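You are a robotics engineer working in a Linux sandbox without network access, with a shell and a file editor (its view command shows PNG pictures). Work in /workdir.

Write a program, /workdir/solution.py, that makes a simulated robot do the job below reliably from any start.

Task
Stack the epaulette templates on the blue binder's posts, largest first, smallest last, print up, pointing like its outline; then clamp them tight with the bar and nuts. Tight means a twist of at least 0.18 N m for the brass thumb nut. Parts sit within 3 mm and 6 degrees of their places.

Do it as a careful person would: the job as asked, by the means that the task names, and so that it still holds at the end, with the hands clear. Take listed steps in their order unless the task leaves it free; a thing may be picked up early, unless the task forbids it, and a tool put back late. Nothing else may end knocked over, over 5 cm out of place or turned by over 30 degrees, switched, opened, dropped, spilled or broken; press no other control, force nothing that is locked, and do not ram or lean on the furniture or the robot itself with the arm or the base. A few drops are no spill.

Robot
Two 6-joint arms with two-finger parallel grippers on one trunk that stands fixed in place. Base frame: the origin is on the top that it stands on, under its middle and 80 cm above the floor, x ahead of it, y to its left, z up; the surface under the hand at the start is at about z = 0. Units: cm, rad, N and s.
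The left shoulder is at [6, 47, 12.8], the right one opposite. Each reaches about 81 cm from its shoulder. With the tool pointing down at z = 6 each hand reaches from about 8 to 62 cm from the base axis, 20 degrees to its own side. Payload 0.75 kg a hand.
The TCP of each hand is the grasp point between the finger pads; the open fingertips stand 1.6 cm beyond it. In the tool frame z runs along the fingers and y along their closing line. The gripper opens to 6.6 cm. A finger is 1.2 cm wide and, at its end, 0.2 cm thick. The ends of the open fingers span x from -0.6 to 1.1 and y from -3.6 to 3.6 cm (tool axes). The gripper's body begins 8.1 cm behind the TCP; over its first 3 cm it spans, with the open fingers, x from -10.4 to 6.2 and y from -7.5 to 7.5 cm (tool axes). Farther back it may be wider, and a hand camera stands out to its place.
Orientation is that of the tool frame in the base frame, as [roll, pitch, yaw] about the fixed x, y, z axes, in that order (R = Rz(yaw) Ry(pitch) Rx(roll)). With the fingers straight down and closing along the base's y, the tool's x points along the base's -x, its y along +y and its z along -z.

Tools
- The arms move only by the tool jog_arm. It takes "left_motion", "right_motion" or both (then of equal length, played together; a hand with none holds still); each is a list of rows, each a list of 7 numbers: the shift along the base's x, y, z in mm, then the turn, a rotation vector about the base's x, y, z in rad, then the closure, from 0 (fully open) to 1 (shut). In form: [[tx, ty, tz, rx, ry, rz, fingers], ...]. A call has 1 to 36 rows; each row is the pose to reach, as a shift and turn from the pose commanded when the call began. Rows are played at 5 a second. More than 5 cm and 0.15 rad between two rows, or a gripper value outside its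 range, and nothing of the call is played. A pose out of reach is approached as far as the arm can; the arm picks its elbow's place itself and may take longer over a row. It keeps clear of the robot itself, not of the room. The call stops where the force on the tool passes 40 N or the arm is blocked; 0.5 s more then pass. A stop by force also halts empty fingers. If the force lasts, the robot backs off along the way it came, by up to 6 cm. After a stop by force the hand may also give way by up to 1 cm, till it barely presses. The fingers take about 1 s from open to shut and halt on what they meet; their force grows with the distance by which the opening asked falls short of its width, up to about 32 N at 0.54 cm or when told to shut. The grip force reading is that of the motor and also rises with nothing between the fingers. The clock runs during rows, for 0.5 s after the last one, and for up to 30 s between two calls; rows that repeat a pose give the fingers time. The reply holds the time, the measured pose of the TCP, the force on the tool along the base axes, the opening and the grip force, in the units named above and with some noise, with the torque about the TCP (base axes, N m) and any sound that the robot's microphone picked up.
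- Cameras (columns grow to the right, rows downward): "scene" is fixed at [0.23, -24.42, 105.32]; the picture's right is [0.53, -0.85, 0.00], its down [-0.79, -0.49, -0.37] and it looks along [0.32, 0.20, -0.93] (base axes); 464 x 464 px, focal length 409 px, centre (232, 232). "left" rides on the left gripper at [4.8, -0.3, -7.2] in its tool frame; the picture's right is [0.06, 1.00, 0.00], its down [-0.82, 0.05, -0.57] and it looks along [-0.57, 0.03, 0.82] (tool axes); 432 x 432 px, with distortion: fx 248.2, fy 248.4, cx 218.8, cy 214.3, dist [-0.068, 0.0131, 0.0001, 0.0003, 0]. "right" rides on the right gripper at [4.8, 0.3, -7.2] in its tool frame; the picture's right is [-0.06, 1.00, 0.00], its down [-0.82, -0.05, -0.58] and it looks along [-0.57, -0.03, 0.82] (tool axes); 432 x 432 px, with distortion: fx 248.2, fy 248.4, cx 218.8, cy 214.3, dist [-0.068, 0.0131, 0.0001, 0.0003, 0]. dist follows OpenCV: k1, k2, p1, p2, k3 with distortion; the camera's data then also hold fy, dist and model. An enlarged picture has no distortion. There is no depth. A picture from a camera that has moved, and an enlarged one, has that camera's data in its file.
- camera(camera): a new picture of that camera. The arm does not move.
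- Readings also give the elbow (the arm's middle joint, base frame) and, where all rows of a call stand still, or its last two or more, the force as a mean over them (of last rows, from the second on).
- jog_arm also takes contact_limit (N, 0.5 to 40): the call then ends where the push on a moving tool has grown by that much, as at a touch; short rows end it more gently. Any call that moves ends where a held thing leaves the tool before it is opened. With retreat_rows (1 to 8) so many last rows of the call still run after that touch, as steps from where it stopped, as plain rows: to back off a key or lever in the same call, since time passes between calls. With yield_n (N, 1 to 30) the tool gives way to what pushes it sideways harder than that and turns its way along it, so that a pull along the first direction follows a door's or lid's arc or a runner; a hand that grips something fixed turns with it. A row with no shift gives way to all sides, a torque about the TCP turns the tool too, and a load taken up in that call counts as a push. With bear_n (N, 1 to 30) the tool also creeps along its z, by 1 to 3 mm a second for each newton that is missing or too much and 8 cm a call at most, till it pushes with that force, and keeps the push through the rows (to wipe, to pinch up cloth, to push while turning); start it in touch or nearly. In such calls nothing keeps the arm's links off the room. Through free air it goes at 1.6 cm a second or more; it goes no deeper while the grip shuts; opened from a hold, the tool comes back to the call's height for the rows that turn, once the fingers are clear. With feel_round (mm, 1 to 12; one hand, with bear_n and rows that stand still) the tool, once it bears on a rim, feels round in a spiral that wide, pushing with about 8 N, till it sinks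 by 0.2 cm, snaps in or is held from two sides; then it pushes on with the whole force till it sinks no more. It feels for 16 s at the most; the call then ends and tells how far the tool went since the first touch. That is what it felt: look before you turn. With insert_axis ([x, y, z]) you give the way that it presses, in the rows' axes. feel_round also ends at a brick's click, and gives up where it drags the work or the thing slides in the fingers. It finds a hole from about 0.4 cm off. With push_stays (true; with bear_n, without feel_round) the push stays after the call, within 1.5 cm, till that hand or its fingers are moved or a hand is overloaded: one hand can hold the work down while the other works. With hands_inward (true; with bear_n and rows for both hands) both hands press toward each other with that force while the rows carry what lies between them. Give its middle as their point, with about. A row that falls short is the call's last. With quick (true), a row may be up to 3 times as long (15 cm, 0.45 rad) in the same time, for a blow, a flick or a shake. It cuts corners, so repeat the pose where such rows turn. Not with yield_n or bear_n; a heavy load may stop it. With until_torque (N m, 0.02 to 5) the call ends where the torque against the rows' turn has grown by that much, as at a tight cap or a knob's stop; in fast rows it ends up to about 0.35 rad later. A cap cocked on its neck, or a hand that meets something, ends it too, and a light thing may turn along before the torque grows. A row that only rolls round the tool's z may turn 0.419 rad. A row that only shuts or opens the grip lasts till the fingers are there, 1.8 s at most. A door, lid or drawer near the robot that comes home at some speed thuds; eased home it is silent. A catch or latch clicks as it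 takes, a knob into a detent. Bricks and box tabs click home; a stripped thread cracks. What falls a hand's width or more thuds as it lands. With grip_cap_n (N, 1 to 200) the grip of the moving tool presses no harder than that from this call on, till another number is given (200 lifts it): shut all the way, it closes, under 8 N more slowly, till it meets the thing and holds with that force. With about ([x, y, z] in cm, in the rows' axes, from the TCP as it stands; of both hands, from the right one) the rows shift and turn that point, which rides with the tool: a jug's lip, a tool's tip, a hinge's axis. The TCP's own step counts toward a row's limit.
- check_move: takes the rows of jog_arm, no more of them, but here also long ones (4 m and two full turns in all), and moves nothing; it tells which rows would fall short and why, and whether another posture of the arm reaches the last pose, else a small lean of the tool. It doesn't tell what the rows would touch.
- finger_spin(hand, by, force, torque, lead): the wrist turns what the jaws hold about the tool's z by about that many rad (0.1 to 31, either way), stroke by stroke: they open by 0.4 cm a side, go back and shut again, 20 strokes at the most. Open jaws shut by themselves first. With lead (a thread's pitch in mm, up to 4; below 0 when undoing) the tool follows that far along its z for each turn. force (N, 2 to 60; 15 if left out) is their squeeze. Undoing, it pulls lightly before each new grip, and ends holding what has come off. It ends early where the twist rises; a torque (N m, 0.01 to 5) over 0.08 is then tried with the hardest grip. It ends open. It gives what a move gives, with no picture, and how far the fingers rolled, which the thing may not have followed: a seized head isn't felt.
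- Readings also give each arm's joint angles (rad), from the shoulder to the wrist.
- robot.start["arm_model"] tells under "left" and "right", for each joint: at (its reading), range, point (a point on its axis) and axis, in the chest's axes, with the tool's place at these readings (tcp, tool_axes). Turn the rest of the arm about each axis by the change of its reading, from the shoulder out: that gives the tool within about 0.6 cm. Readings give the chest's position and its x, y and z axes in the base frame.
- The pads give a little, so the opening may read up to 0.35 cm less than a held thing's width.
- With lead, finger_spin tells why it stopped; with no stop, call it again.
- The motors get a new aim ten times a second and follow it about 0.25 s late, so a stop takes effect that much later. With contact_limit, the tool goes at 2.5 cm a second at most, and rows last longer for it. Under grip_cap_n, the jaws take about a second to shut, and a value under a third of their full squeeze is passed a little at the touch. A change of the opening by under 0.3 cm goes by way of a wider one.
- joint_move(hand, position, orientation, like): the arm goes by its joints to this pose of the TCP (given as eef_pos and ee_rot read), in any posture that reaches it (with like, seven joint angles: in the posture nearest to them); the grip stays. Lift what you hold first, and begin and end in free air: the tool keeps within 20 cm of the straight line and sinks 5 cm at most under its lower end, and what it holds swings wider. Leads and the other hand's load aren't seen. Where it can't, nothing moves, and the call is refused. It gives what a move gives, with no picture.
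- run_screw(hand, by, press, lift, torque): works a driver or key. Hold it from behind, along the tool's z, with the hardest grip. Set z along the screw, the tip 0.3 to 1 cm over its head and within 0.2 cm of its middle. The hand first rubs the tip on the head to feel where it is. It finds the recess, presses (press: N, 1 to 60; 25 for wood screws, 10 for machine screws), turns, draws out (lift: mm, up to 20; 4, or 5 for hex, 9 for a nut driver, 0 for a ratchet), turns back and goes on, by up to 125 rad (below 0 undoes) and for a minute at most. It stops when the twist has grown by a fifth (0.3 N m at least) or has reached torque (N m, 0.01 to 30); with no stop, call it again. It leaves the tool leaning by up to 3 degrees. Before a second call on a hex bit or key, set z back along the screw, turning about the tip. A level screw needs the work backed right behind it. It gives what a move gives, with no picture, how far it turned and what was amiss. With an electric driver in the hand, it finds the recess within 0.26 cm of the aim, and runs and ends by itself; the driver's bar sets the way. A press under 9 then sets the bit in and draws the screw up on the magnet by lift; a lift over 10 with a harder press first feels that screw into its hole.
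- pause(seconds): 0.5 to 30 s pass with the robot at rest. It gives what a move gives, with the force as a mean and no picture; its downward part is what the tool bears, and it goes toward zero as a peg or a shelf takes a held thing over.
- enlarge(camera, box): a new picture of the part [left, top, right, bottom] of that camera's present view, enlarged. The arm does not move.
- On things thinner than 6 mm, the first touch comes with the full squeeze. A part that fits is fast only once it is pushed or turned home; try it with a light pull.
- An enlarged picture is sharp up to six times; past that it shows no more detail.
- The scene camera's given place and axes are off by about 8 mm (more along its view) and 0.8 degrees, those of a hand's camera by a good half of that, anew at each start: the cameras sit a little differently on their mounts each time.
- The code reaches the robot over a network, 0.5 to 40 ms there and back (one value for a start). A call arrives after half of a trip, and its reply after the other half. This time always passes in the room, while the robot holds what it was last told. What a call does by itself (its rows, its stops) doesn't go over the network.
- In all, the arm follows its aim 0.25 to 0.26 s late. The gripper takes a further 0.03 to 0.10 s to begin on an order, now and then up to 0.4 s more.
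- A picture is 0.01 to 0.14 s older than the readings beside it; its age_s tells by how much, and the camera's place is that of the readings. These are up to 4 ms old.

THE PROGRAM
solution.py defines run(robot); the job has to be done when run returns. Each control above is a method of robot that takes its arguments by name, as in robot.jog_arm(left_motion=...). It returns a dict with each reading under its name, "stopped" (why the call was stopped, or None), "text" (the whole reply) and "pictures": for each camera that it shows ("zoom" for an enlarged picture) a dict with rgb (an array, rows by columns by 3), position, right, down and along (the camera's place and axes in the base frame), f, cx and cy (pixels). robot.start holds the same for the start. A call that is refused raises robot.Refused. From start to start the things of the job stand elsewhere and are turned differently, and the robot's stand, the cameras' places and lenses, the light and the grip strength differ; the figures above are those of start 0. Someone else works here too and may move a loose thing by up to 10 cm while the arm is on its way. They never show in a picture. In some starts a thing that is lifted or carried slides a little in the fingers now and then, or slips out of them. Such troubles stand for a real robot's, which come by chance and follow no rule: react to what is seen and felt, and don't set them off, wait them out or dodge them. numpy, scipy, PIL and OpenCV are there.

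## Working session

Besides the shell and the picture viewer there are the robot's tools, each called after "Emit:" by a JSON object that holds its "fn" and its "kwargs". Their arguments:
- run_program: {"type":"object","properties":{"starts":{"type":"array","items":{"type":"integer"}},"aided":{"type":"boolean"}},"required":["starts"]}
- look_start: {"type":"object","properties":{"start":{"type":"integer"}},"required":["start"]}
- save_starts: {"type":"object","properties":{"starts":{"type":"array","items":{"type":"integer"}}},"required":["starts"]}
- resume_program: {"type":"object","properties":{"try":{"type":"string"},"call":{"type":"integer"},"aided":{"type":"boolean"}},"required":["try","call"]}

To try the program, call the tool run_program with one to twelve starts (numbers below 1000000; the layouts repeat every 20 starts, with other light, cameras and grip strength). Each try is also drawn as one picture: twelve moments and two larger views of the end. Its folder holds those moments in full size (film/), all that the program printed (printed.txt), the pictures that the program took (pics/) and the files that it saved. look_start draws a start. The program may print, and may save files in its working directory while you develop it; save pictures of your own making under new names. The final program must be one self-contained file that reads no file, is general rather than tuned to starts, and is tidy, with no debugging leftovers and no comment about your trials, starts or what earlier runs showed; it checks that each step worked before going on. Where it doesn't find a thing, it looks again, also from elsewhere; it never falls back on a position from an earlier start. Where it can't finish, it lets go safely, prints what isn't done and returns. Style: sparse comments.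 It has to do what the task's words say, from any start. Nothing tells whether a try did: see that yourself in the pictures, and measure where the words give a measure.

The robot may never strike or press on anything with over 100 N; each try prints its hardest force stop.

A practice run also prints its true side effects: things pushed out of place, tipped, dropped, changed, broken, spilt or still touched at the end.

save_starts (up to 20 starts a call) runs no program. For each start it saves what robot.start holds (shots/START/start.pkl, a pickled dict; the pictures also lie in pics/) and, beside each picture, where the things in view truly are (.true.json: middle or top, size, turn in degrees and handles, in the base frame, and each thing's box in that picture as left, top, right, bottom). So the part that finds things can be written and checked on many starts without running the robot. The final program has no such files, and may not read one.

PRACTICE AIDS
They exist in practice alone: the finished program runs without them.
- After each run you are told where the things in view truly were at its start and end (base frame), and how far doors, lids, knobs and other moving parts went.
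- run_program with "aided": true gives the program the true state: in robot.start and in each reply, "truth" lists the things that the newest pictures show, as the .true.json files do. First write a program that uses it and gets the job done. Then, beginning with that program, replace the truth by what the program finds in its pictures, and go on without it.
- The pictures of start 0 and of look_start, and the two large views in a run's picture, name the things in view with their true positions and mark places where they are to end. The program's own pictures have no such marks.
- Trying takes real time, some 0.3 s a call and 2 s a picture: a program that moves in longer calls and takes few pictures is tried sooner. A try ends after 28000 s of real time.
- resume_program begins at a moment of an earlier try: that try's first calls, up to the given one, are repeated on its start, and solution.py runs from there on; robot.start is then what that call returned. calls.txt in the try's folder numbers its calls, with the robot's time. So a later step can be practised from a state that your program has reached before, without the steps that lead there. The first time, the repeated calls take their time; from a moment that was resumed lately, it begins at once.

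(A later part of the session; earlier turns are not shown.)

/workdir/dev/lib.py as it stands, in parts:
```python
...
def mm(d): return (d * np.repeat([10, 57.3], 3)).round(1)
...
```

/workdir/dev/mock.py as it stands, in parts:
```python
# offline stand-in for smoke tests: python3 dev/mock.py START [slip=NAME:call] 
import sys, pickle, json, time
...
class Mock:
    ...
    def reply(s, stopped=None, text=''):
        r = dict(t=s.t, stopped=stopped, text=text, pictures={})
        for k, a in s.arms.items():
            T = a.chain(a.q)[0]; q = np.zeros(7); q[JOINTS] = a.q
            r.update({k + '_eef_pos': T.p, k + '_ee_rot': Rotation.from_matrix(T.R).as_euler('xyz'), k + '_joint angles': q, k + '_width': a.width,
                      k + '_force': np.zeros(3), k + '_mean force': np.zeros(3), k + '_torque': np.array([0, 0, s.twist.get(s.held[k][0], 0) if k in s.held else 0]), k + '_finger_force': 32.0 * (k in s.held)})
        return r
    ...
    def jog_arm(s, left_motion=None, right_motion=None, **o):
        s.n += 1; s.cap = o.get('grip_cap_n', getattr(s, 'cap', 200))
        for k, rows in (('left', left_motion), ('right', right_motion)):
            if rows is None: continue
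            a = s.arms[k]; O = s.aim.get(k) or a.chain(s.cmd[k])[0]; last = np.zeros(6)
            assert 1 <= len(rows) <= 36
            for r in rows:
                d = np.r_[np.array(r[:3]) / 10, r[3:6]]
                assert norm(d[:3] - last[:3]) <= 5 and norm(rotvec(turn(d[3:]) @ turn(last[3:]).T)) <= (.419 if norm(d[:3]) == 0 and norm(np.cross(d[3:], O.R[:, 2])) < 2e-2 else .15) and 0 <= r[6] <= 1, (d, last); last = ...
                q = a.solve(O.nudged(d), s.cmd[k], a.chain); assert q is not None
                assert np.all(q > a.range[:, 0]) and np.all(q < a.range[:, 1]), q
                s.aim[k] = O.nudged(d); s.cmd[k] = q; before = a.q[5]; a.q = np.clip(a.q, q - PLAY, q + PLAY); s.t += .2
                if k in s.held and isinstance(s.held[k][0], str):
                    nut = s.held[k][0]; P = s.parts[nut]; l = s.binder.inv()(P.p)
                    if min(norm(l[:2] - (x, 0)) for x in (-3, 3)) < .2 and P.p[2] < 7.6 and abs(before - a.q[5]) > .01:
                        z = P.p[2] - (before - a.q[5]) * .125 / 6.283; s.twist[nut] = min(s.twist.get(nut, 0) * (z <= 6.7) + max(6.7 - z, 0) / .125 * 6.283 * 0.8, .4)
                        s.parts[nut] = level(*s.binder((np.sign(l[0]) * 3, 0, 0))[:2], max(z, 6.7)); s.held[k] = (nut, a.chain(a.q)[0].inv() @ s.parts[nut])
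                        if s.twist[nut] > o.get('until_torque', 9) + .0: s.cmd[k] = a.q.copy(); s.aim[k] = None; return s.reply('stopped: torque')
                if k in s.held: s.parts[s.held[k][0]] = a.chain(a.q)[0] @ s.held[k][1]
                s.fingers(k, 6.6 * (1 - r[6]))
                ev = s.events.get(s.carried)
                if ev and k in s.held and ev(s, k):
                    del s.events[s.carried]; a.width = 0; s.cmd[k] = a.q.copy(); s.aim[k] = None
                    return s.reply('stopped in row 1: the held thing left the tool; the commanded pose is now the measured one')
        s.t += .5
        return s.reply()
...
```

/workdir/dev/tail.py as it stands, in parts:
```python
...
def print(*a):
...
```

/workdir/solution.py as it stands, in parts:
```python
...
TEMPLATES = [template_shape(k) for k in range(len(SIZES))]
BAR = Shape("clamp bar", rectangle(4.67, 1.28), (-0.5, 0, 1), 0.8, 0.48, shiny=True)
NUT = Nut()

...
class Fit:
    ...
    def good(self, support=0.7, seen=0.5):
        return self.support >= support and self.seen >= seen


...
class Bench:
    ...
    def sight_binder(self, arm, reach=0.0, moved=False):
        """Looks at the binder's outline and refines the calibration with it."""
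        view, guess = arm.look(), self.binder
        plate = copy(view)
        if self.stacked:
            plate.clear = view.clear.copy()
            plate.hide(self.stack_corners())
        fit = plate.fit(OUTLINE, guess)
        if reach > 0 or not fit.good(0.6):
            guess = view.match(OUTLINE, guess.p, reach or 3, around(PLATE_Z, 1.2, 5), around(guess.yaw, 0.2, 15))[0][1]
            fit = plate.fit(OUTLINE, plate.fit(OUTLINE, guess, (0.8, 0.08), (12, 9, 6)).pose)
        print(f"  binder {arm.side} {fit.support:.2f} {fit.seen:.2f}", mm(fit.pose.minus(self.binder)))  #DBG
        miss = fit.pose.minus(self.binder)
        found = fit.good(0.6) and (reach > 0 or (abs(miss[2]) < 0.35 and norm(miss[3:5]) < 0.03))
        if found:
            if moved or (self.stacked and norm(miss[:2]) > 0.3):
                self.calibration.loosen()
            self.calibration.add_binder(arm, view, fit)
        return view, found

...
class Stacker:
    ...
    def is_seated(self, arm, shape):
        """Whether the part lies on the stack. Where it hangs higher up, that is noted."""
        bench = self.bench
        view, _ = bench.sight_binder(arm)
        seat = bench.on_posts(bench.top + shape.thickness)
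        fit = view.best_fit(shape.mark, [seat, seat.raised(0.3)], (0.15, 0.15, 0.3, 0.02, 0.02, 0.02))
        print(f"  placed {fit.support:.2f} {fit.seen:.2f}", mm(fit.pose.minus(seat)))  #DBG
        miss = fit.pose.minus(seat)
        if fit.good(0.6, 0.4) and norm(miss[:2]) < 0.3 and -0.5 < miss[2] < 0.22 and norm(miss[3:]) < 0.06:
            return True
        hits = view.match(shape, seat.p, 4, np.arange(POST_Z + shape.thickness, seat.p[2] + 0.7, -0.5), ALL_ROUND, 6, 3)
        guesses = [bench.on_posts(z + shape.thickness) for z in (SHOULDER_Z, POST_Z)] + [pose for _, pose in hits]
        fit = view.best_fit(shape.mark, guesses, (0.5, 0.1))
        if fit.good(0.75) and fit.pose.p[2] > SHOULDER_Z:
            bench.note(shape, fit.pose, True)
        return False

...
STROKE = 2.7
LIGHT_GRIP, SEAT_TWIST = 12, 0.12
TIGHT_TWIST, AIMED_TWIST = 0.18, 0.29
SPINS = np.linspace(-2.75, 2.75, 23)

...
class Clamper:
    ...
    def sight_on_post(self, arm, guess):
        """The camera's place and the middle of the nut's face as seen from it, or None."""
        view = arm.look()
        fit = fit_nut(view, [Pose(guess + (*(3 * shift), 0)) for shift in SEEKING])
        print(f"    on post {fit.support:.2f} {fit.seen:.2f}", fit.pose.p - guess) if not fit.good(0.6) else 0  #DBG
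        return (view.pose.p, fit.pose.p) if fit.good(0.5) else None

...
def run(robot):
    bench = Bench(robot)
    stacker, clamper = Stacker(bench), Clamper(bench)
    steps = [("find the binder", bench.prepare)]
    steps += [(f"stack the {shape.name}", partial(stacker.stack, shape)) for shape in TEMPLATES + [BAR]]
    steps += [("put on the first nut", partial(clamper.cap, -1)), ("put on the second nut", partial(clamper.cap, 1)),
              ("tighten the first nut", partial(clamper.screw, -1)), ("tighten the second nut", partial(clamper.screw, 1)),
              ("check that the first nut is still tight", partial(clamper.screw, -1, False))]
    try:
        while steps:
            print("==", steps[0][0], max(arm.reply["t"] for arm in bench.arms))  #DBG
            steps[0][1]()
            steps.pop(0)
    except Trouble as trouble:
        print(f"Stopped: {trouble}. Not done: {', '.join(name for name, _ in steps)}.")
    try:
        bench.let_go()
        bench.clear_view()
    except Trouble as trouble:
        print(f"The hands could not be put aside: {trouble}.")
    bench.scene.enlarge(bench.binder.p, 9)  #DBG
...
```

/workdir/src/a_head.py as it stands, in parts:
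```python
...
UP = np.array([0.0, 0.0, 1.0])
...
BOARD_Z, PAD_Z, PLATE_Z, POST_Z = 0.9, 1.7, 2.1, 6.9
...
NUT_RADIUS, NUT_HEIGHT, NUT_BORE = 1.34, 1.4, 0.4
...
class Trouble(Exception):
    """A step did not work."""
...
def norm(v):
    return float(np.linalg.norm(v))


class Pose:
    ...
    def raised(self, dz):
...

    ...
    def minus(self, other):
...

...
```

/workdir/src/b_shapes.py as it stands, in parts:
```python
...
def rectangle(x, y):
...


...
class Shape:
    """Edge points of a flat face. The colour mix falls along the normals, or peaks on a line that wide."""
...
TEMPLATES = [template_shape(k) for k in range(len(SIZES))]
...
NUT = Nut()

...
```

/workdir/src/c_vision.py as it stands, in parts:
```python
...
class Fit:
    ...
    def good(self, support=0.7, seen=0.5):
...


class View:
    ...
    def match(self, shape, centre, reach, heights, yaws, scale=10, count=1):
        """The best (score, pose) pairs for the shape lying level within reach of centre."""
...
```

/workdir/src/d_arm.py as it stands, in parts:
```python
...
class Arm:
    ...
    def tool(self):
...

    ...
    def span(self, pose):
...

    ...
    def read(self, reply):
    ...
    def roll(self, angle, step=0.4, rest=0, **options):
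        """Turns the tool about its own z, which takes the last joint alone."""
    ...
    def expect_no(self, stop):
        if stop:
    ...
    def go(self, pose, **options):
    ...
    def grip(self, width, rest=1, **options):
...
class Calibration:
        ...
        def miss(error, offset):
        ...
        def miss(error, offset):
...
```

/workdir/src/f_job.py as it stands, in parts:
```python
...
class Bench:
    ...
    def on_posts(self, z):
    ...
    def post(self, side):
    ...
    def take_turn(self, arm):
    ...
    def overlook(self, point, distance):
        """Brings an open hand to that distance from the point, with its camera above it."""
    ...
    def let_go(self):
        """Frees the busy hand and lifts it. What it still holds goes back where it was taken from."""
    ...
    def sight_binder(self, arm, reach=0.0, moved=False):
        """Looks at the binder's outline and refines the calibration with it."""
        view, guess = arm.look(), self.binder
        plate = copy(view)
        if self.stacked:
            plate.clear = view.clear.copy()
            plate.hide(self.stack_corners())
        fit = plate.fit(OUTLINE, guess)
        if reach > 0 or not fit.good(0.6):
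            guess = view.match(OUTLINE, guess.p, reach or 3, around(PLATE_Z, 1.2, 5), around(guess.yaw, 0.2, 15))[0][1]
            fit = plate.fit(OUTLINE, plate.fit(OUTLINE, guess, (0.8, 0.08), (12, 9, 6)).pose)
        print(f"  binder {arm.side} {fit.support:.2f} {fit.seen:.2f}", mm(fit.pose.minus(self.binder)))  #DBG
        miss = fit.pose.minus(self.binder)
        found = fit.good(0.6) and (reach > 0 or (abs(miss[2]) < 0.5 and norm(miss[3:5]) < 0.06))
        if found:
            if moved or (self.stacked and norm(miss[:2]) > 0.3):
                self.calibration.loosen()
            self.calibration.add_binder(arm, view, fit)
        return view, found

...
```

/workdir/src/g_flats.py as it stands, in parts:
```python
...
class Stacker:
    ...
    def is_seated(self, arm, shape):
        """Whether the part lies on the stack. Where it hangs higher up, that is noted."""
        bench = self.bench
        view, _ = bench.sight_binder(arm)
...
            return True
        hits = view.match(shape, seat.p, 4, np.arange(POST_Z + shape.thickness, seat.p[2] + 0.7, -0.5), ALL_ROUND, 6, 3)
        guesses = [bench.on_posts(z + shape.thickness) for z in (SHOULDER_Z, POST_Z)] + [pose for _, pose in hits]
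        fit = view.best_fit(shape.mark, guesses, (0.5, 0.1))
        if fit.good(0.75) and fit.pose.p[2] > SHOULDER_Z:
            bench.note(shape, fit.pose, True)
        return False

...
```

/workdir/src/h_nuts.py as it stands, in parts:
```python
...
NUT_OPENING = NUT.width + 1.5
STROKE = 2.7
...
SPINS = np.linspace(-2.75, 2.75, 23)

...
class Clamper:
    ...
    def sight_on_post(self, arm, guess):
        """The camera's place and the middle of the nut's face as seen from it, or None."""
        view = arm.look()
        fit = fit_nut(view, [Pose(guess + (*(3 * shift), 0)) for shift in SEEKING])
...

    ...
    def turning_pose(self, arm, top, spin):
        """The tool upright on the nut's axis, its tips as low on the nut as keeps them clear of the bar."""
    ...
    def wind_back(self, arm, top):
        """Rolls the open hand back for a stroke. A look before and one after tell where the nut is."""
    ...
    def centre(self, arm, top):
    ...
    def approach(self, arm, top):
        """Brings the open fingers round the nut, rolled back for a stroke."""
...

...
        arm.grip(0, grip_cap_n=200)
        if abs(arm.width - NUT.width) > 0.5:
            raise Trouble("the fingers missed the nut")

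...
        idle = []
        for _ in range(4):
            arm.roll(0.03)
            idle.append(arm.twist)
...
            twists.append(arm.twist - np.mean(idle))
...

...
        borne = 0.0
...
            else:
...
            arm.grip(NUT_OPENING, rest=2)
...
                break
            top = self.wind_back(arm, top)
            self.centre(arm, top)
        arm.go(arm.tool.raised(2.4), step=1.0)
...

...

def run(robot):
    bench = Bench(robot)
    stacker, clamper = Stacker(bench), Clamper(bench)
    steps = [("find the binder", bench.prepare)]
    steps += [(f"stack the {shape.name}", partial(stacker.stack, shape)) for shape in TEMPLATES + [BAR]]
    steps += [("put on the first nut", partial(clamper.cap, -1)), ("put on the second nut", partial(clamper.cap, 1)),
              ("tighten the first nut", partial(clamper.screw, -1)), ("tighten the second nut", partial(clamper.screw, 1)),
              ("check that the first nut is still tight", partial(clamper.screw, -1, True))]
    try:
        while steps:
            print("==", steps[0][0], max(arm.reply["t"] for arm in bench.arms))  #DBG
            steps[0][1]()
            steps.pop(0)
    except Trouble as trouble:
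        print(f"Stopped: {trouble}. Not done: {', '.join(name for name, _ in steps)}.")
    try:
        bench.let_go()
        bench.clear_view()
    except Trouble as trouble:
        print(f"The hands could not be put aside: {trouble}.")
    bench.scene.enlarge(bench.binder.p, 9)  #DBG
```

```bash
cd /workdir
python3 - <<'E'
def sub(f, a, b):
    s=open(f).read(); assert s.count(a)==1,(f,a,s.count(a)); open(f,'w').write(s.replace(a,b))
B='src/b_shapes.py'; C='src/c_vision.py'; F='src/f_job.py'; G='src/g_flats.py'; H='src/h_nuts.py'
sub(C,'return self.support >= support and self.seen >= seen','return bool(self.support >= support and self.seen >= seen)')
sub(B,'''BAR = Shape("clamp bar", rectangle(4.67, 1.28), (-0.5, 0, 1), 0.8, 0.48, shiny=True)
''','''BAR = Shape("clamp bar", rectangle(4.66, 1.275), (-0.5, 0, 1), 0.8, 0.48, shiny=True)
BAR.mark = Shape("bar over the templates", rectangle(4.65, 1.27), (-0.8, 0, 1), 0.8, 0.48, shiny=True)
''')
sub(F,'(abs(miss[2]) < 0.35 and norm(miss[3:5]) < 0.03)','(abs(miss[2]) < 0.5 and norm(miss[3:5]) < 0.06)')
s=open(G).read()
a=s.index('        seat = bench.on_posts(bench.top + shape.thickness)'); b=s.index('        hits = view.match(')
s=s[:a]+'''        seat, slack, reaches = bench.on_posts(bench.top + shape.thickness), (0.1, 0.1, 0.04, 0.004, 0.004, 0.02), (3, 2.5, 2)
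        fit = view.fit(shape.mark, seat, slack, reaches)
        beneath = view.fit(bench.stacked[-1].mark, bench.on_posts(bench.top), slack, reaches).support if bench.stacked else 0
        print(f"  placed {fit.support:.2f} {fit.seen:.2f} beneath {beneath:.2f}", mm(fit.pose.minus(seat)))  #DBG
        if fit.good(max(0.6, beneath + 0.1), 0.4):
            return True
'''+s[b:]
sub_=s
open(G,'w').write(s)
s=open(H).read()
s=s.replace('''LIGHT_GRIP, SEAT_TWIST = 12, 0.12
TIGHT_TWIST, AIMED_TWIST = 0.18, 0.29
''','''SEAT_TWIST, TIGHT_TWIST, AIMED_TWIST = 0.11, 0.18, 0.29
''')
a=s.index('    def grip_nut(self'); b=s.index('def run(robot):')
s=s[:a]+'''    def grip_nut(self, arm):
        arm.grip(0, grip_cap_n=200)
        if abs(arm.width - NUT.width) > 0.5:
            raise Trouble("the fingers missed the nut")

    def turn_to_seat(self, arm):
        """Turns in steps that get shorter as the twist grows. Gives the most that the nut bore."""
        idle = []
        for _ in range(4):
            arm.roll(0.03)
            idle.append(arm.twist)
        self.grip_nut(arm)
        twists, borne, slips = [0.0], 0.0, 0
        while arm.spin < STROKE and borne < AIMED_TWIST and slips < 14:
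            free = len(twists) > 3 and twists[-1] < SEAT_TWIST and borne < TIGHT_TWIST
            arm.expect_no(arm.roll(0.22 if free else 0.04))
            twists.append(arm.twist - np.mean(idle))
            borne = max(borne, np.mean(twists[-2:]))
            slips += borne > TIGHT_TWIST
        print(f"  twists {borne:.2f} {np.mean(idle):.2f}", np.array(twists), arm.reply[arm.side + "_finger_force"], arm.force)  #DBG
        return borne

    def drive(self, arm, top):
        """Turns the nut stroke by stroke. Gives its place and the twist that it bore."""
        borne = 0.0
        for _ in range(12):
            if top[2] > self.bench.top + NUT_HEIGHT + 0.15:
                self.grip_nut(arm)
                arm.roll(STROKE - arm.spin, until_torque=SEAT_TWIST + 0.03)
            else:
                borne = self.turn_to_seat(arm)
            print(f"  stroke {arm.spin:.2f} twist {arm.twist:.2f}", arm.force, arm.tool.p - top, arm.adrift)  #DBG
            arm.grip(NUT_OPENING, rest=2)
            if arm.adrift or borne > TIGHT_TWIST or norm((arm.tool.p - top)[:2]) > 0.45:
                break
            top = self.wind_back(arm, top)
            self.centre(arm, top)
        arm.go(arm.tool.raised(2.4), step=1.0)
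        return top, borne

    def screw(self, side, seated=False):
        bench = self.bench
        top = bench.post(side) + (-0.2 if seated else 0.5) * UP
        arm = min(bench.arms, key=lambda arm: arm.span(self.turning_pose(arm, top, 0)) - 3 * (arm is bench.busy))
        for _ in range(6):
            try:
                bench.take_turn(arm)
                top, borne = self.drive(arm, self.approach(arm, top))
                if borne > TIGHT_TWIST + 0.05:
                    return
            except Trouble as trouble:
                print("TROUBLE", trouble)  #DBG
                bench.let_go()
                bench.sight_binder(bench.overlook(bench.on_posts(POST_Z).p, 4.5), moved=True)
                top = np.r_[bench.post(side)[:2], top[2]]
        raise Trouble("a nut is not tight")


'''+s[b:]
s=s.replace('partial(clamper.screw, -1, False)','partial(clamper.screw, -1, True)')
s=s.replace('''        print(f"    on post {fit.support:.2f} {fit.seen:.2f}", fit.pose.p - guess) if not fit.good(0.6) else 0  #DBG
        return (view.pose.p, fit.pose.p) if fit.good(0.5) else None''','''        print(f"    on post {fit.support:.2f} {fit.seen:.2f}", fit.pose.p - guess)  #DBG
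        return (view.pose.p, fit.pose.p) if fit.good(0.58) else None''')
open(H,'w').write(s)
s=open('dev/mock.py').read()
s=s.replace("* 6.283 * 4.0, .14 if s.cap < 20 else .4)","* 6.283 * 0.8, .4)")
open('dev/mock.py','w').write(s)
E
python3 dev/mock.py 3 2>&1 | tail -22 | cut -c1-200; cat dev/sum.py
```

```text
      mock: dropped nut0 [29.5  11.    6.85]
    on post 0.97 1.00 [ 0.01 -0.   -0.09]
    on post 0.91 1.00 [ 0.01 -0.02 -0.08]
  centre [-0.03  0.02 -0.07] [ 0.    0.01 -0.  ] 0.0
  twists 0.00 0.00 [0. 0. 0. 0. 0. 0. 0. 0. 0. 0. 0. 0. 0. 0. 0. 0. 0. 0. 0. 0. 0. 0. 0. 0. 0. 0. 0. 0.] 32.0 [0. 0. 0.]
  stroke 2.82 twist 0.00 [0. 0. 0.] [-0.    0.01  0.66] False
      mock: dropped nut0 [29.5  11.    6.74]
    on post 0.97 1.00 [ 0.01  0.   -0.1 ]
    on post 0.88 1.00 [-0.01  0.01 -0.13]
  centre [-0.03  0.02 -0.19] [ 0.01  0.   -0.  ] 0.0
  twists 0.31 0.00 [0.   0.   0.   0.   0.   0.   0.   0.   0.   0.   0.   0.   0.14 0.17 0.2  0.23 0.27 0.3  0.33] 32.0 [0. 0. 0.]
  stroke -0.24 twist 0.33 [0. 0. 0.] [-0.   -0.01  0.78] False
      mock: dropped nut0 [29.5 11.   6.7]
== check that the first nut is still tight 489.6999999999882
    on post 0.89 1.00 [-0.02  0.    0.02]
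    on post 0.94 1.00 [ 0.    0.01 -0.01]
    trim [ 0.  0. -0. -0.  0.  0.] [0. 0. 0.]
  centre [-0.    0.01 -0.22] [ 0.  0. -0.] 0.0
  twists 0.38 0.00 [0.   0.37 0.4 ] 32.0 [0. 0. 0.]
  stroke -2.50 twist 0.40 [0. 0. 0.] [0.   0.   0.82] False
      mock: dropped nut1 [29.5 17.   6.7]
done 513.0999999999876 23.856805562973022 ['template 3XL', 'template 2XL', 'template XL', 'template L', 'template M', 'template S', 'clamp bar'] [array([29.5, 11. ,  6.7]), array([29.5, 17. ,  6.7])]
import sys, glob, re, numpy as np
for d in sorted(glob.glob(f'/workdir/runs/{sys.argv[1]}*')):
    try: L = open(d + '/out.txt').read().split('\n')
    except FileNotFoundError: print(d, 'no out'); continue
    steps = [l for l in L if '== ' in l]
    print(d.split('/')[-1], '| last:', steps[-1] if steps else '', '| calls', re.findall(r'\[(\d+)\]', '\n'.join(l[:7] for l in L))[-1])
    step = ''
    for i, l in enumerate(L):
        if '== ' in l: step = l.split('== ')[1].rsplit(' ', 1)[0].split(' the ')[-1]
        v = re.search(r'held (\S+) (\S+) \[(.*)\]', l)
        if v:
            x = np.array(v.group(3).split(), float)
            if np.abs(x[:3]).max() > 3 or np.abs(x[3:]).max() > 5 or float(v.group(1)) < .62: print('   ', step, l[:100])
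        if re.search('TROUBLE|Stopped|Traceback|Error|could not', l): print('   ', step, l[:150])
        if 'twists' in l: print('   ', re.sub(r'\s+', ' ', l.replace('0.', '.'))[:130])
    n = lambda k: sum(k in l for l in L)
    print('    holes', n(' holes '), 'nutpost', n('nut on post'), 'strokes', n(' stroke '), 'sights', n(' sight '))
```

```bash
cd /workdir && ls && wc -l src/*.py && cat dev/build.sh
```

```text
dev
pics
runs
shots
solution.py
src
start0
   88 src/a_head.py
  111 src/b_shapes.py
  175 src/c_vision.py
  331 src/d_arm.py
  145 src/e_find.py
  252 src/f_job.py
  178 src/g_flats.py
  287 src/h_nuts.py
 1567 total
#!/bin/bash
cd /workdir
if [ "$1" = final ]; then cat src/*.py | grep -v '#DBG' > solution.py; else cat src/*.py $2 dev/tail.py > solution.py; fi
python3 -c "import ast;ast.parse(open('solution.py').read())"; date
```

```bash
cd /workdir && cat src/a_head.py src/b_shapes.py src/c_vision.py
```

```text
"""Stack the epaulette templates on the binder's posts and clamp them with the bar and nuts.

Lengths are in cm. A flat part's frame has its origin on the top face, midway between the holes,
with x toward the point and z up.
"""
from copy import copy
from functools import partial
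from itertools import product

import cv2
import numpy as np
from scipy.ndimage import gaussian_filter1d, map_coordinates
from scipy.spatial.transform import Rotation

UP = np.array([0.0, 0.0, 1.0])
DOWN = np.diag([-1.0, 1.0, -1.0])

BOARD_Z, PAD_Z, PLATE_Z, POST_Z = 0.9, 1.7, 2.1, 6.9
SHOULDER_Z = 5.1  # Here the posts widen from thread to shaft.
HOLE_X = 3.0
SIZES = ["3XL", "2XL", "XL", "L", "M", "S"]
NUT_RADIUS, NUT_HEIGHT, NUT_BORE = 1.34, 1.4, 0.4
# Sideways shifts to try in turn where a part doesn't go on.
SEEKING = 0.15 * np.array([(0, 0), (0, 0), (0, 1), (0, -1), (1, 0), (-1, 0)])


class Trouble(Exception):
    """A step did not work."""


class Lost(Trouble):
    """A part was not found anywhere."""


def turn(v):
    return cv2.Rodrigues(np.asarray(v, float))[0]


def rotvec(R):
    return Rotation.from_matrix(R).as_rotvec()


def norm(v):
    return float(np.linalg.norm(v))


class Pose:
    def __init__(self, p=(0, 0, 0), R=None):
        self.p = np.array(p, float)
        self.R = np.eye(3) if R is None else R

    def __matmul__(self, other):
        return Pose(self.R @ other.p + self.p, self.R @ other.R)

    def __call__(self, points):
        return np.asarray(points, float) @ self.R.T + self.p

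    def inv(self):
        return Pose(-self.R.T @ self.p, self.R.T)

    def raised(self, dz):
        return Pose(self.p + dz * UP, self.R)

    def nudged(self, d):
        """Shifted by d[:3] and turned about its origin by d[3:], in the outer frame's axes."""
        return Pose(self.p + d[:3], turn(d[3:]) @ self.R)

    def minus(self, other):
        return np.r_[self.p - other.p, rotvec(self.R @ other.R.T)]

    @property
    def yaw(self):
        return float(np.arctan2(self.R[1, 0], self.R[0, 0]))

    @property
    def tilt(self):
        return float(np.arccos(np.clip(self.R[2, 2], -1, 1)))


def level(x, y, z, yaw=0.0):
    return Pose((x, y, z), turn(yaw * UP))


def pointing_down(yaw, lean=0.0):
    """Tool axes with the camera looking toward yaw; leaning brings the camera overhead."""
    return turn(yaw * UP) @ turn((0, lean, 0)) @ DOWN


# ---------------------------------------------------------------- shapes

def polygon_edges(corners, least, step=0.25):
    points, normals = [], []
    for a, b in zip(corners, np.roll(corners, -1, 0)):
        length = norm(b - a)
        d = (b - a) / length
        for s in np.linspace(step, length - step, max(int(length / step) - 1, least)):
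            points.append([*(a + s * d), 0])
            normals.append([d[1], -d[0], 0])
    return np.array(points), np.array(normals)


def circle_edges(x, radius, count, z=0.0):
    a = np.arange(count) * 2 * np.pi / count
    normals = np.c_[np.cos(a), np.sin(a), 0 * a]
    return radius * normals + (x, 0, z), normals


def pentagon(back, shoulder, tip, back_half, shoulder_half):
    return np.array([[back, -back_half], [shoulder, -shoulder_half], [tip, 0],
                     [shoulder, shoulder_half], [back, back_half]])


def rectangle(x, y):
    return np.array([[-x, -y], [x, -y], [x, y], [-x, y]])


def inset(corners, by):
    d = np.roll(corners, -1, 0) - corners
    inward = np.c_[-d[:, 1], d[:, 0]] / np.linalg.norm(d, axis=1)[:, None]
    before = np.roll(inward, 1, 0)
    return corners + by * (inward + before) / (1 + (inward * before).sum(1))[:, None]


class Shape:
    """Edge points of a flat face. The colour mix falls along the normals, or peaks on a line that wide."""

    def __init__(self, name, corners, mix, thickness=0.0, hole=0.0, line=0.0, shiny=False, least=0):
        self.name, self.corners, self.mix = name, corners, np.float32(mix)
        self.thickness, self.line, self.shiny = thickness, line, shiny
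        self.points, self.normals = polygon_edges(corners, least)
        for x in (-HOLE_X, HOLE_X) if hole else ():
            points, normals = circle_edges(x, hole, 20)
            self.points, self.normals = np.r_[self.points, points], np.r_[self.normals, -normals]
        self.tangents = np.cross(UP, self.normals)
        self.width = float(np.interp(0, corners[:2, 0], -2 * corners[:2, 1]))
        self.mark = self

    def tone(self, view, pose):
        return view.rgb @ self.mix


class Nut:
    """The nut's face. It mirrors the light, so any change of colour counts as its edge."""
    name, width, thickness, line, shiny = "thumb nut", 2 * NUT_RADIUS, NUT_HEIGHT, 0.0, False

    def __init__(self):
        (rim, outward), (bore, inward) = circle_edges(0, NUT_RADIUS, 40), circle_edges(0, NUT_BORE, 24)
        self.points, self.normals = np.r_[rim, bore], np.r_[outward, -inward]
        self.tangents = np.cross(UP, self.normals)
        self.face = np.r_[circle_edges(0, 0.75, 16)[0], circle_edges(0, 1.0, 16)[0]]

    def tone(self, view, pose):
        return 70 * np.log(view.rgb + 25)


def template_shape(k):
    half, side = 6.9 - 0.3 * k, 2.75 - 0.15 * k
    corners = pentagon(-half, half - 1.8, half, side, side - 0.3)
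    shape = Shape(f"template {SIZES[k]}", corners, (0, 1, 0), 0.4, 0.45)
    shape.mark = Shape("printed border", inset(corners, 0.305), (-0.6, -0.6, 0), line=0.04, least=28)
    return shape


PLATE = Shape("binder", rectangle(8, 4), (-1, 0, 1))
OUTLINE = Shape("binder outline", pentagon(-7.31, 5.47, 7.25, 3.22, 2.91), (1, 0, 0), line=0.22)
TEMPLATES = [template_shape(k) for k in range(len(SIZES))]
BAR = Shape("clamp bar", rectangle(4.66, 1.275), (-0.5, 0, 1), 0.8, 0.48, shiny=True)
BAR.mark = Shape("bar over the templates", rectangle(4.65, 1.27), (-0.8, 0, 1), 0.8, 0.48, shiny=True)
NUT = Nut()

TIP_X, TIP_HALF, TIP_Z = 0.33, 0.5, 1.645


def finger_contour(width, side):
    """Corners of a finger as the hand's camera sees it, in the tool frame."""
    corners = np.array([[1.36, 1.31, -1], [0.825, 0.165, TIP_Z], [0.825, 0, TIP_Z],
                        [-0.17, 0, TIP_Z], [-1.09, 0.25, -1]])
    return (corners + (0, width / 2, 0)) * (1, side, 1)


class Fingers:
    line, shiny = 0.0, False

    def __init__(self, width):
        points, normals, tangents = [], [], []
        for side in (-1, 1):
            c = finger_contour(width, side)
            for a, b, inward, spots in ((c[0], c[1], (-1, 0, 0), np.linspace(0, 0.9, 12)),
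                                        (c[2], c[3], (0, side, 0), np.linspace(0.25, 0.75, 6)),
                                        (c[3], c[4], (0, side, 0), np.linspace(0.1, 1, 12))):
                points += [a + s * (b - a) for s in spots]
                normals += [inward] * len(spots)
                tangents += [(b - a) / norm(b - a)] * len(spots)
        self.points, self.normals, self.tangents = np.array(points), np.array(normals, float), np.array(tangents)

    def tone(self, view, pose):
        return view.rgb.mean(2)


# ---------------------------------------------------------------- pictures

class Fit:
    def __init__(self, pose, covariance, support, seen):
        self.pose, self.covariance = pose, covariance
        self.support, self.seen = support, seen

    def good(self, support=0.7, seen=0.5):
        return bool(self.support >= support and self.seen >= seen)


class View:
    """A picture with the pose of its camera."""

    def __init__(self, picture, pose=None):
        self.rgb = np.asarray(picture["rgb"], np.float32)
        if pose is None:
            axes = np.array([picture["right"], picture["down"], picture["along"]], float).T
            pose = Pose(picture["position"], Rotation.from_matrix(axes).as_matrix())
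        self.pose = pose
        self.focal = np.array([picture["f"], picture.get("fy") or picture["f"]], float)
        self.centre = np.array([picture["cx"], picture["cy"]]) - 0.5
        self.dist = picture["dist"] if picture.get("dist") is not None else np.zeros(5)
        self.clear = np.zeros(self.rgb.shape[:2], np.uint8)
        self.clear[3:-3, 3:-3] = 1

    def within(self, frame):
        """The same picture, with places reckoned in another frame."""
        view = copy(self)
        view.pose = frame.inv() @ self.pose
        return view

    def project(self, points):
        c = (np.asarray(points, float) - self.pose.p) @ self.pose.R
        xy = np.clip(c[..., :2] / np.maximum(c[..., 2:], 0.1), -2, 2)
        x, y = xy[..., 0], xy[..., 1]
        k1, k2, p1, p2, k3 = self.dist
        r = x * x + y * y
        g = 1 + r * (k1 + r * (k2 + r * k3))
        bent = np.stack([x * g + 2 * p1 * x * y + p2 * (r + 2 * x * x),
                         y * g + p1 * (r + 2 * y * y) + 2 * p2 * x * y], -1)
        return bent * self.focal + self.centre

    def hide(self, points):
        cv2.fillConvexPoly(self.clear, cv2.convexHull(np.round(self.project(points)).astype(np.int32)), 0)

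    def hide_fingers(self, tool, width):
        for side in (-1, 1):
            c = finger_contour(width - 0.2, side)
            self.hide(tool(np.r_[c + (0.1, 0, 0), [c[1] + 2.5 * (c[0] - c[1]), c[3] + 4.2 * (c[4] - c[3]),
                                                   (0, 9 * side, -4)]]))

    def shows(self, uv):
        return map_coordinates(self.clear, [uv[..., 1], uv[..., 0]], order=0) > 0

    def colours(self, points):
        uv = self.project(points)
        uv = uv[self.shows(uv)].astype(np.float32)
        return cv2.remap(self.rgb, uv[None], None, cv2.INTER_LINEAR)[0] if len(uv) else np.zeros((1, 3), np.float32)

    def flatten(self, low, high, z, scale):
        """The plane at height z as a picture (columns along x, rows along y), and where it is in view."""
        x, y = np.meshgrid(np.arange(low[0], high[0], 1 / scale), np.arange(low[1], high[1], 1 / scale))
        uv = self.project(np.dstack([x, y, 0 * x + z])).astype(np.float32)
        shrink = self.focal[0] / norm(self.pose.p - (x.mean(), y.mean(), z)) / scale
        rgb = cv2.GaussianBlur(self.rgb, (0, 0), 0.4 * shrink) if shrink > 1.3 else self.rgb
        return (cv2.remap(rgb, uv[..., 0], uv[..., 1], cv2.INTER_LINEAR, borderMode=cv2.BORDER_REPLICATE),
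                cv2.remap(self.clear, uv[..., 0], uv[..., 1], cv2.INTER_NEAREST).astype(np.float32))

    def match(self, shape, centre, reach, heights, yaws, scale=10, count=1):
        """The best (score, pose) pairs for the shape lying level within reach of centre."""
        size = int(np.linalg.norm(shape.points, axis=1).max() * scale) + 2
        low = np.asarray(centre[:2]) - reach - size / scale
        high = np.asarray(centre[:2]) + reach + (size + 1) / scale
        best, choice, choices = -1.0, 0, []
        for z in heights:
            rgb, clear = self.flatten(low, high, z, scale)
            grey, floor = rgb @ shape.mix, 2 + 0.03 * cv2.blur(rgb.mean(2), (9, 9))
            if shape.line:
                ridge = cv2.GaussianBlur(grey, (0, 0), 1.2) - cv2.GaussianBlur(grey, (0, 0), 3)
                fields = [clear * ridge / (np.abs(ridge) + floor)]
            else:
                grey = cv2.GaussianBlur(grey, (0, 0), 0.9)
                fields = [-cv2.Sobel(grey, cv2.CV_32F, a, 1 - a, scale=0.25) for a in (1, 0)]
                gain = clear / (np.hypot(*fields) + 2 * floor)
                fields = [f * gain for f in fields]
            for yaw in yaws:
                R = turn(yaw * UP)
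                col, row = np.round((shape.points @ R.T)[:, :2] * scale + size).astype(int).T
                score = 0
                for field, weights in zip(fields, [1.0] if shape.line else (shape.normals @ R.T).T):
                    kernel = np.zeros((2 * size + 1, 2 * size + 1), np.float32)
                    np.add.at(kernel, (row, col), weights / len(row))
                    score = score + cv2.matchTemplate(field, kernel, cv2.TM_CCORR)
                choice, best = np.where(score > best, len(choices), choice), np.maximum(score, best)
                choices.append((z, yaw))
        found = []
        for _ in range(count):
            _, top, _, spot = cv2.minMaxLoc(best)
            found.append((top, level(*(low + (np.array(spot) + size) / scale), *choices[choice[spot[::-1]]])))
            cv2.circle(best, spot, int(2.4 * scale), -1.0, -1)
        return found

    def edges(self, grey, points, normals, tangents, reach, line):
        """For each model point the nearby image edge: its place, its normal and its contrast."""
        uv = self.project(points)
        along = self.project(points + 0.01 * tangents) - uv
        along /= np.linalg.norm(along, axis=1)[:, None] + 1e-12
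        across = np.c_[along[:, 1], -along[:, 0]]
        stretch = 100 * (across * (self.project(points + 0.01 * normals) - uv)).sum(1)
        across *= np.sign(stretch)[:, None]
        s = np.arange(-reach - 6, reach + 6.01, 0.25)
        spots = uv[:, None, None] + s[:, None, None] * across[:, None, None] \
            + np.arange(-1, 2)[:, None] * along[:, None, None]
        profiles = np.array([map_coordinates(layer, [spots[..., 1], spots[..., 0]], order=1, mode="nearest").mean(2)
                             for layer in np.atleast_3d(grey).transpose(2, 0, 1)])
        profile = profiles[0]
        if len(profiles) > 1:
            response = np.linalg.norm(gaussian_filter1d(profiles, 3, order=1), axis=0) * 10
        elif line:
            sigma = max(3.5, 2 * line * np.median(np.abs(stretch)))
            smooth, side = gaussian_filter1d(profile, sigma), int(2.6 * sigma)
            ridge = smooth - np.maximum(np.roll(smooth, side, 1), np.roll(smooth, -side, 1))
            response = 2 * np.minimum(-gaussian_filter1d(profile, sigma, order=2) * sigma ** 2, ridge)
        else:
            response = -gaussian_filter1d(profile, 3, order=1) * 10
        before, here, after = response[:, 23:-25], response[:, 24:-24], response[:, 25:-23]
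        s = s[24:-24]
        rank = here * (here >= before) * (here > after) / (1 + (s / reach) ** 2)
        i = np.arange(len(uv)), rank.argmax(1)
        offset = s[i[1]] + 0.125 * (before[i] - after[i]) / np.minimum(before[i] - 2 * here[i] + after[i], -1e-6)
        found = rank[i] > 0
        return uv + (offset * found)[:, None] * across, across, here[i] * found

    def fit(self, shape, guess, slack=(0.5, 0.05), reaches=(6, 4, 2.5, 2)):
        """Pose of the shape from its edges; slack is how far the guess may be off along and about its axes."""
        grey, axes = shape.tone(self, guess), np.kron(np.eye(2), guess.R)
        prior = axes @ np.diag(np.repeat(slack, 6 // len(slack)) ** -2.0) @ axes.T
        pose, usable = guess, np.ones(len(shape.points), bool)
        if shape.shiny:
            sight = guess.inv()(self.pose.p) - shape.points
            usable = (sight * shape.normals).sum(1) < 0.04 * sight[:, 2]
        for reach in reaches:
            shown = self.shows(self.project(pose(shape.points))) & usable
            if shown.sum() < 12:
                return Fit(guess, np.linalg.inv(prior), 0.0, 0.0)
            points = shape.points[shown]
            target, across, contrast = self.edges(grey, pose(points), shape.normals[shown] @ pose.R.T,
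                                                  shape.tangents[shown] @ pose.R.T, reach, shape.line)
            sharp = contrast > max(5.0, 0.2 * np.percentile(contrast, 75))

            def misses(at):
                return ((self.project(at(points)) - target) * across).sum(1)

            for spread in np.geomspace(reach / 2, max(reach / 7, 0.3), 5):
                miss = misses(pose)
                jacobian = np.array([misses(pose.nudged(d)) - miss for d in 1e-4 * np.eye(6)]).T / 1e-4
                weight = sharp / (1 + (miss / spread) ** 2) ** 2 / max(spread, 0.5) ** 2
                information = jacobian.T @ (weight[:, None] * jacobian) + prior
                pull = jacobian.T @ (weight * miss) + prior @ pose.minus(guess)
                pose = pose.nudged(-np.linalg.solve(information, pull))
        support = np.mean(sharp & (np.abs(misses(pose)) < 0.4 * reaches[-1]))
        return Fit(pose, np.linalg.inv(information), float(support), shown.sum() / usable.sum())

    def best_fit(self, shape, guesses, slack, reaches=(7, 4, 2.5, 2), enough=0.93):
        best = None
        for guess in guesses:
            fit = self.fit(shape, guess, slack, reaches)
            if best is None or fit.support * (fit.seen > 0.4) > best.support * (best.seen > 0.4) + 0.02:
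                best = fit
            if best.good(enough):
                break
        return best
```

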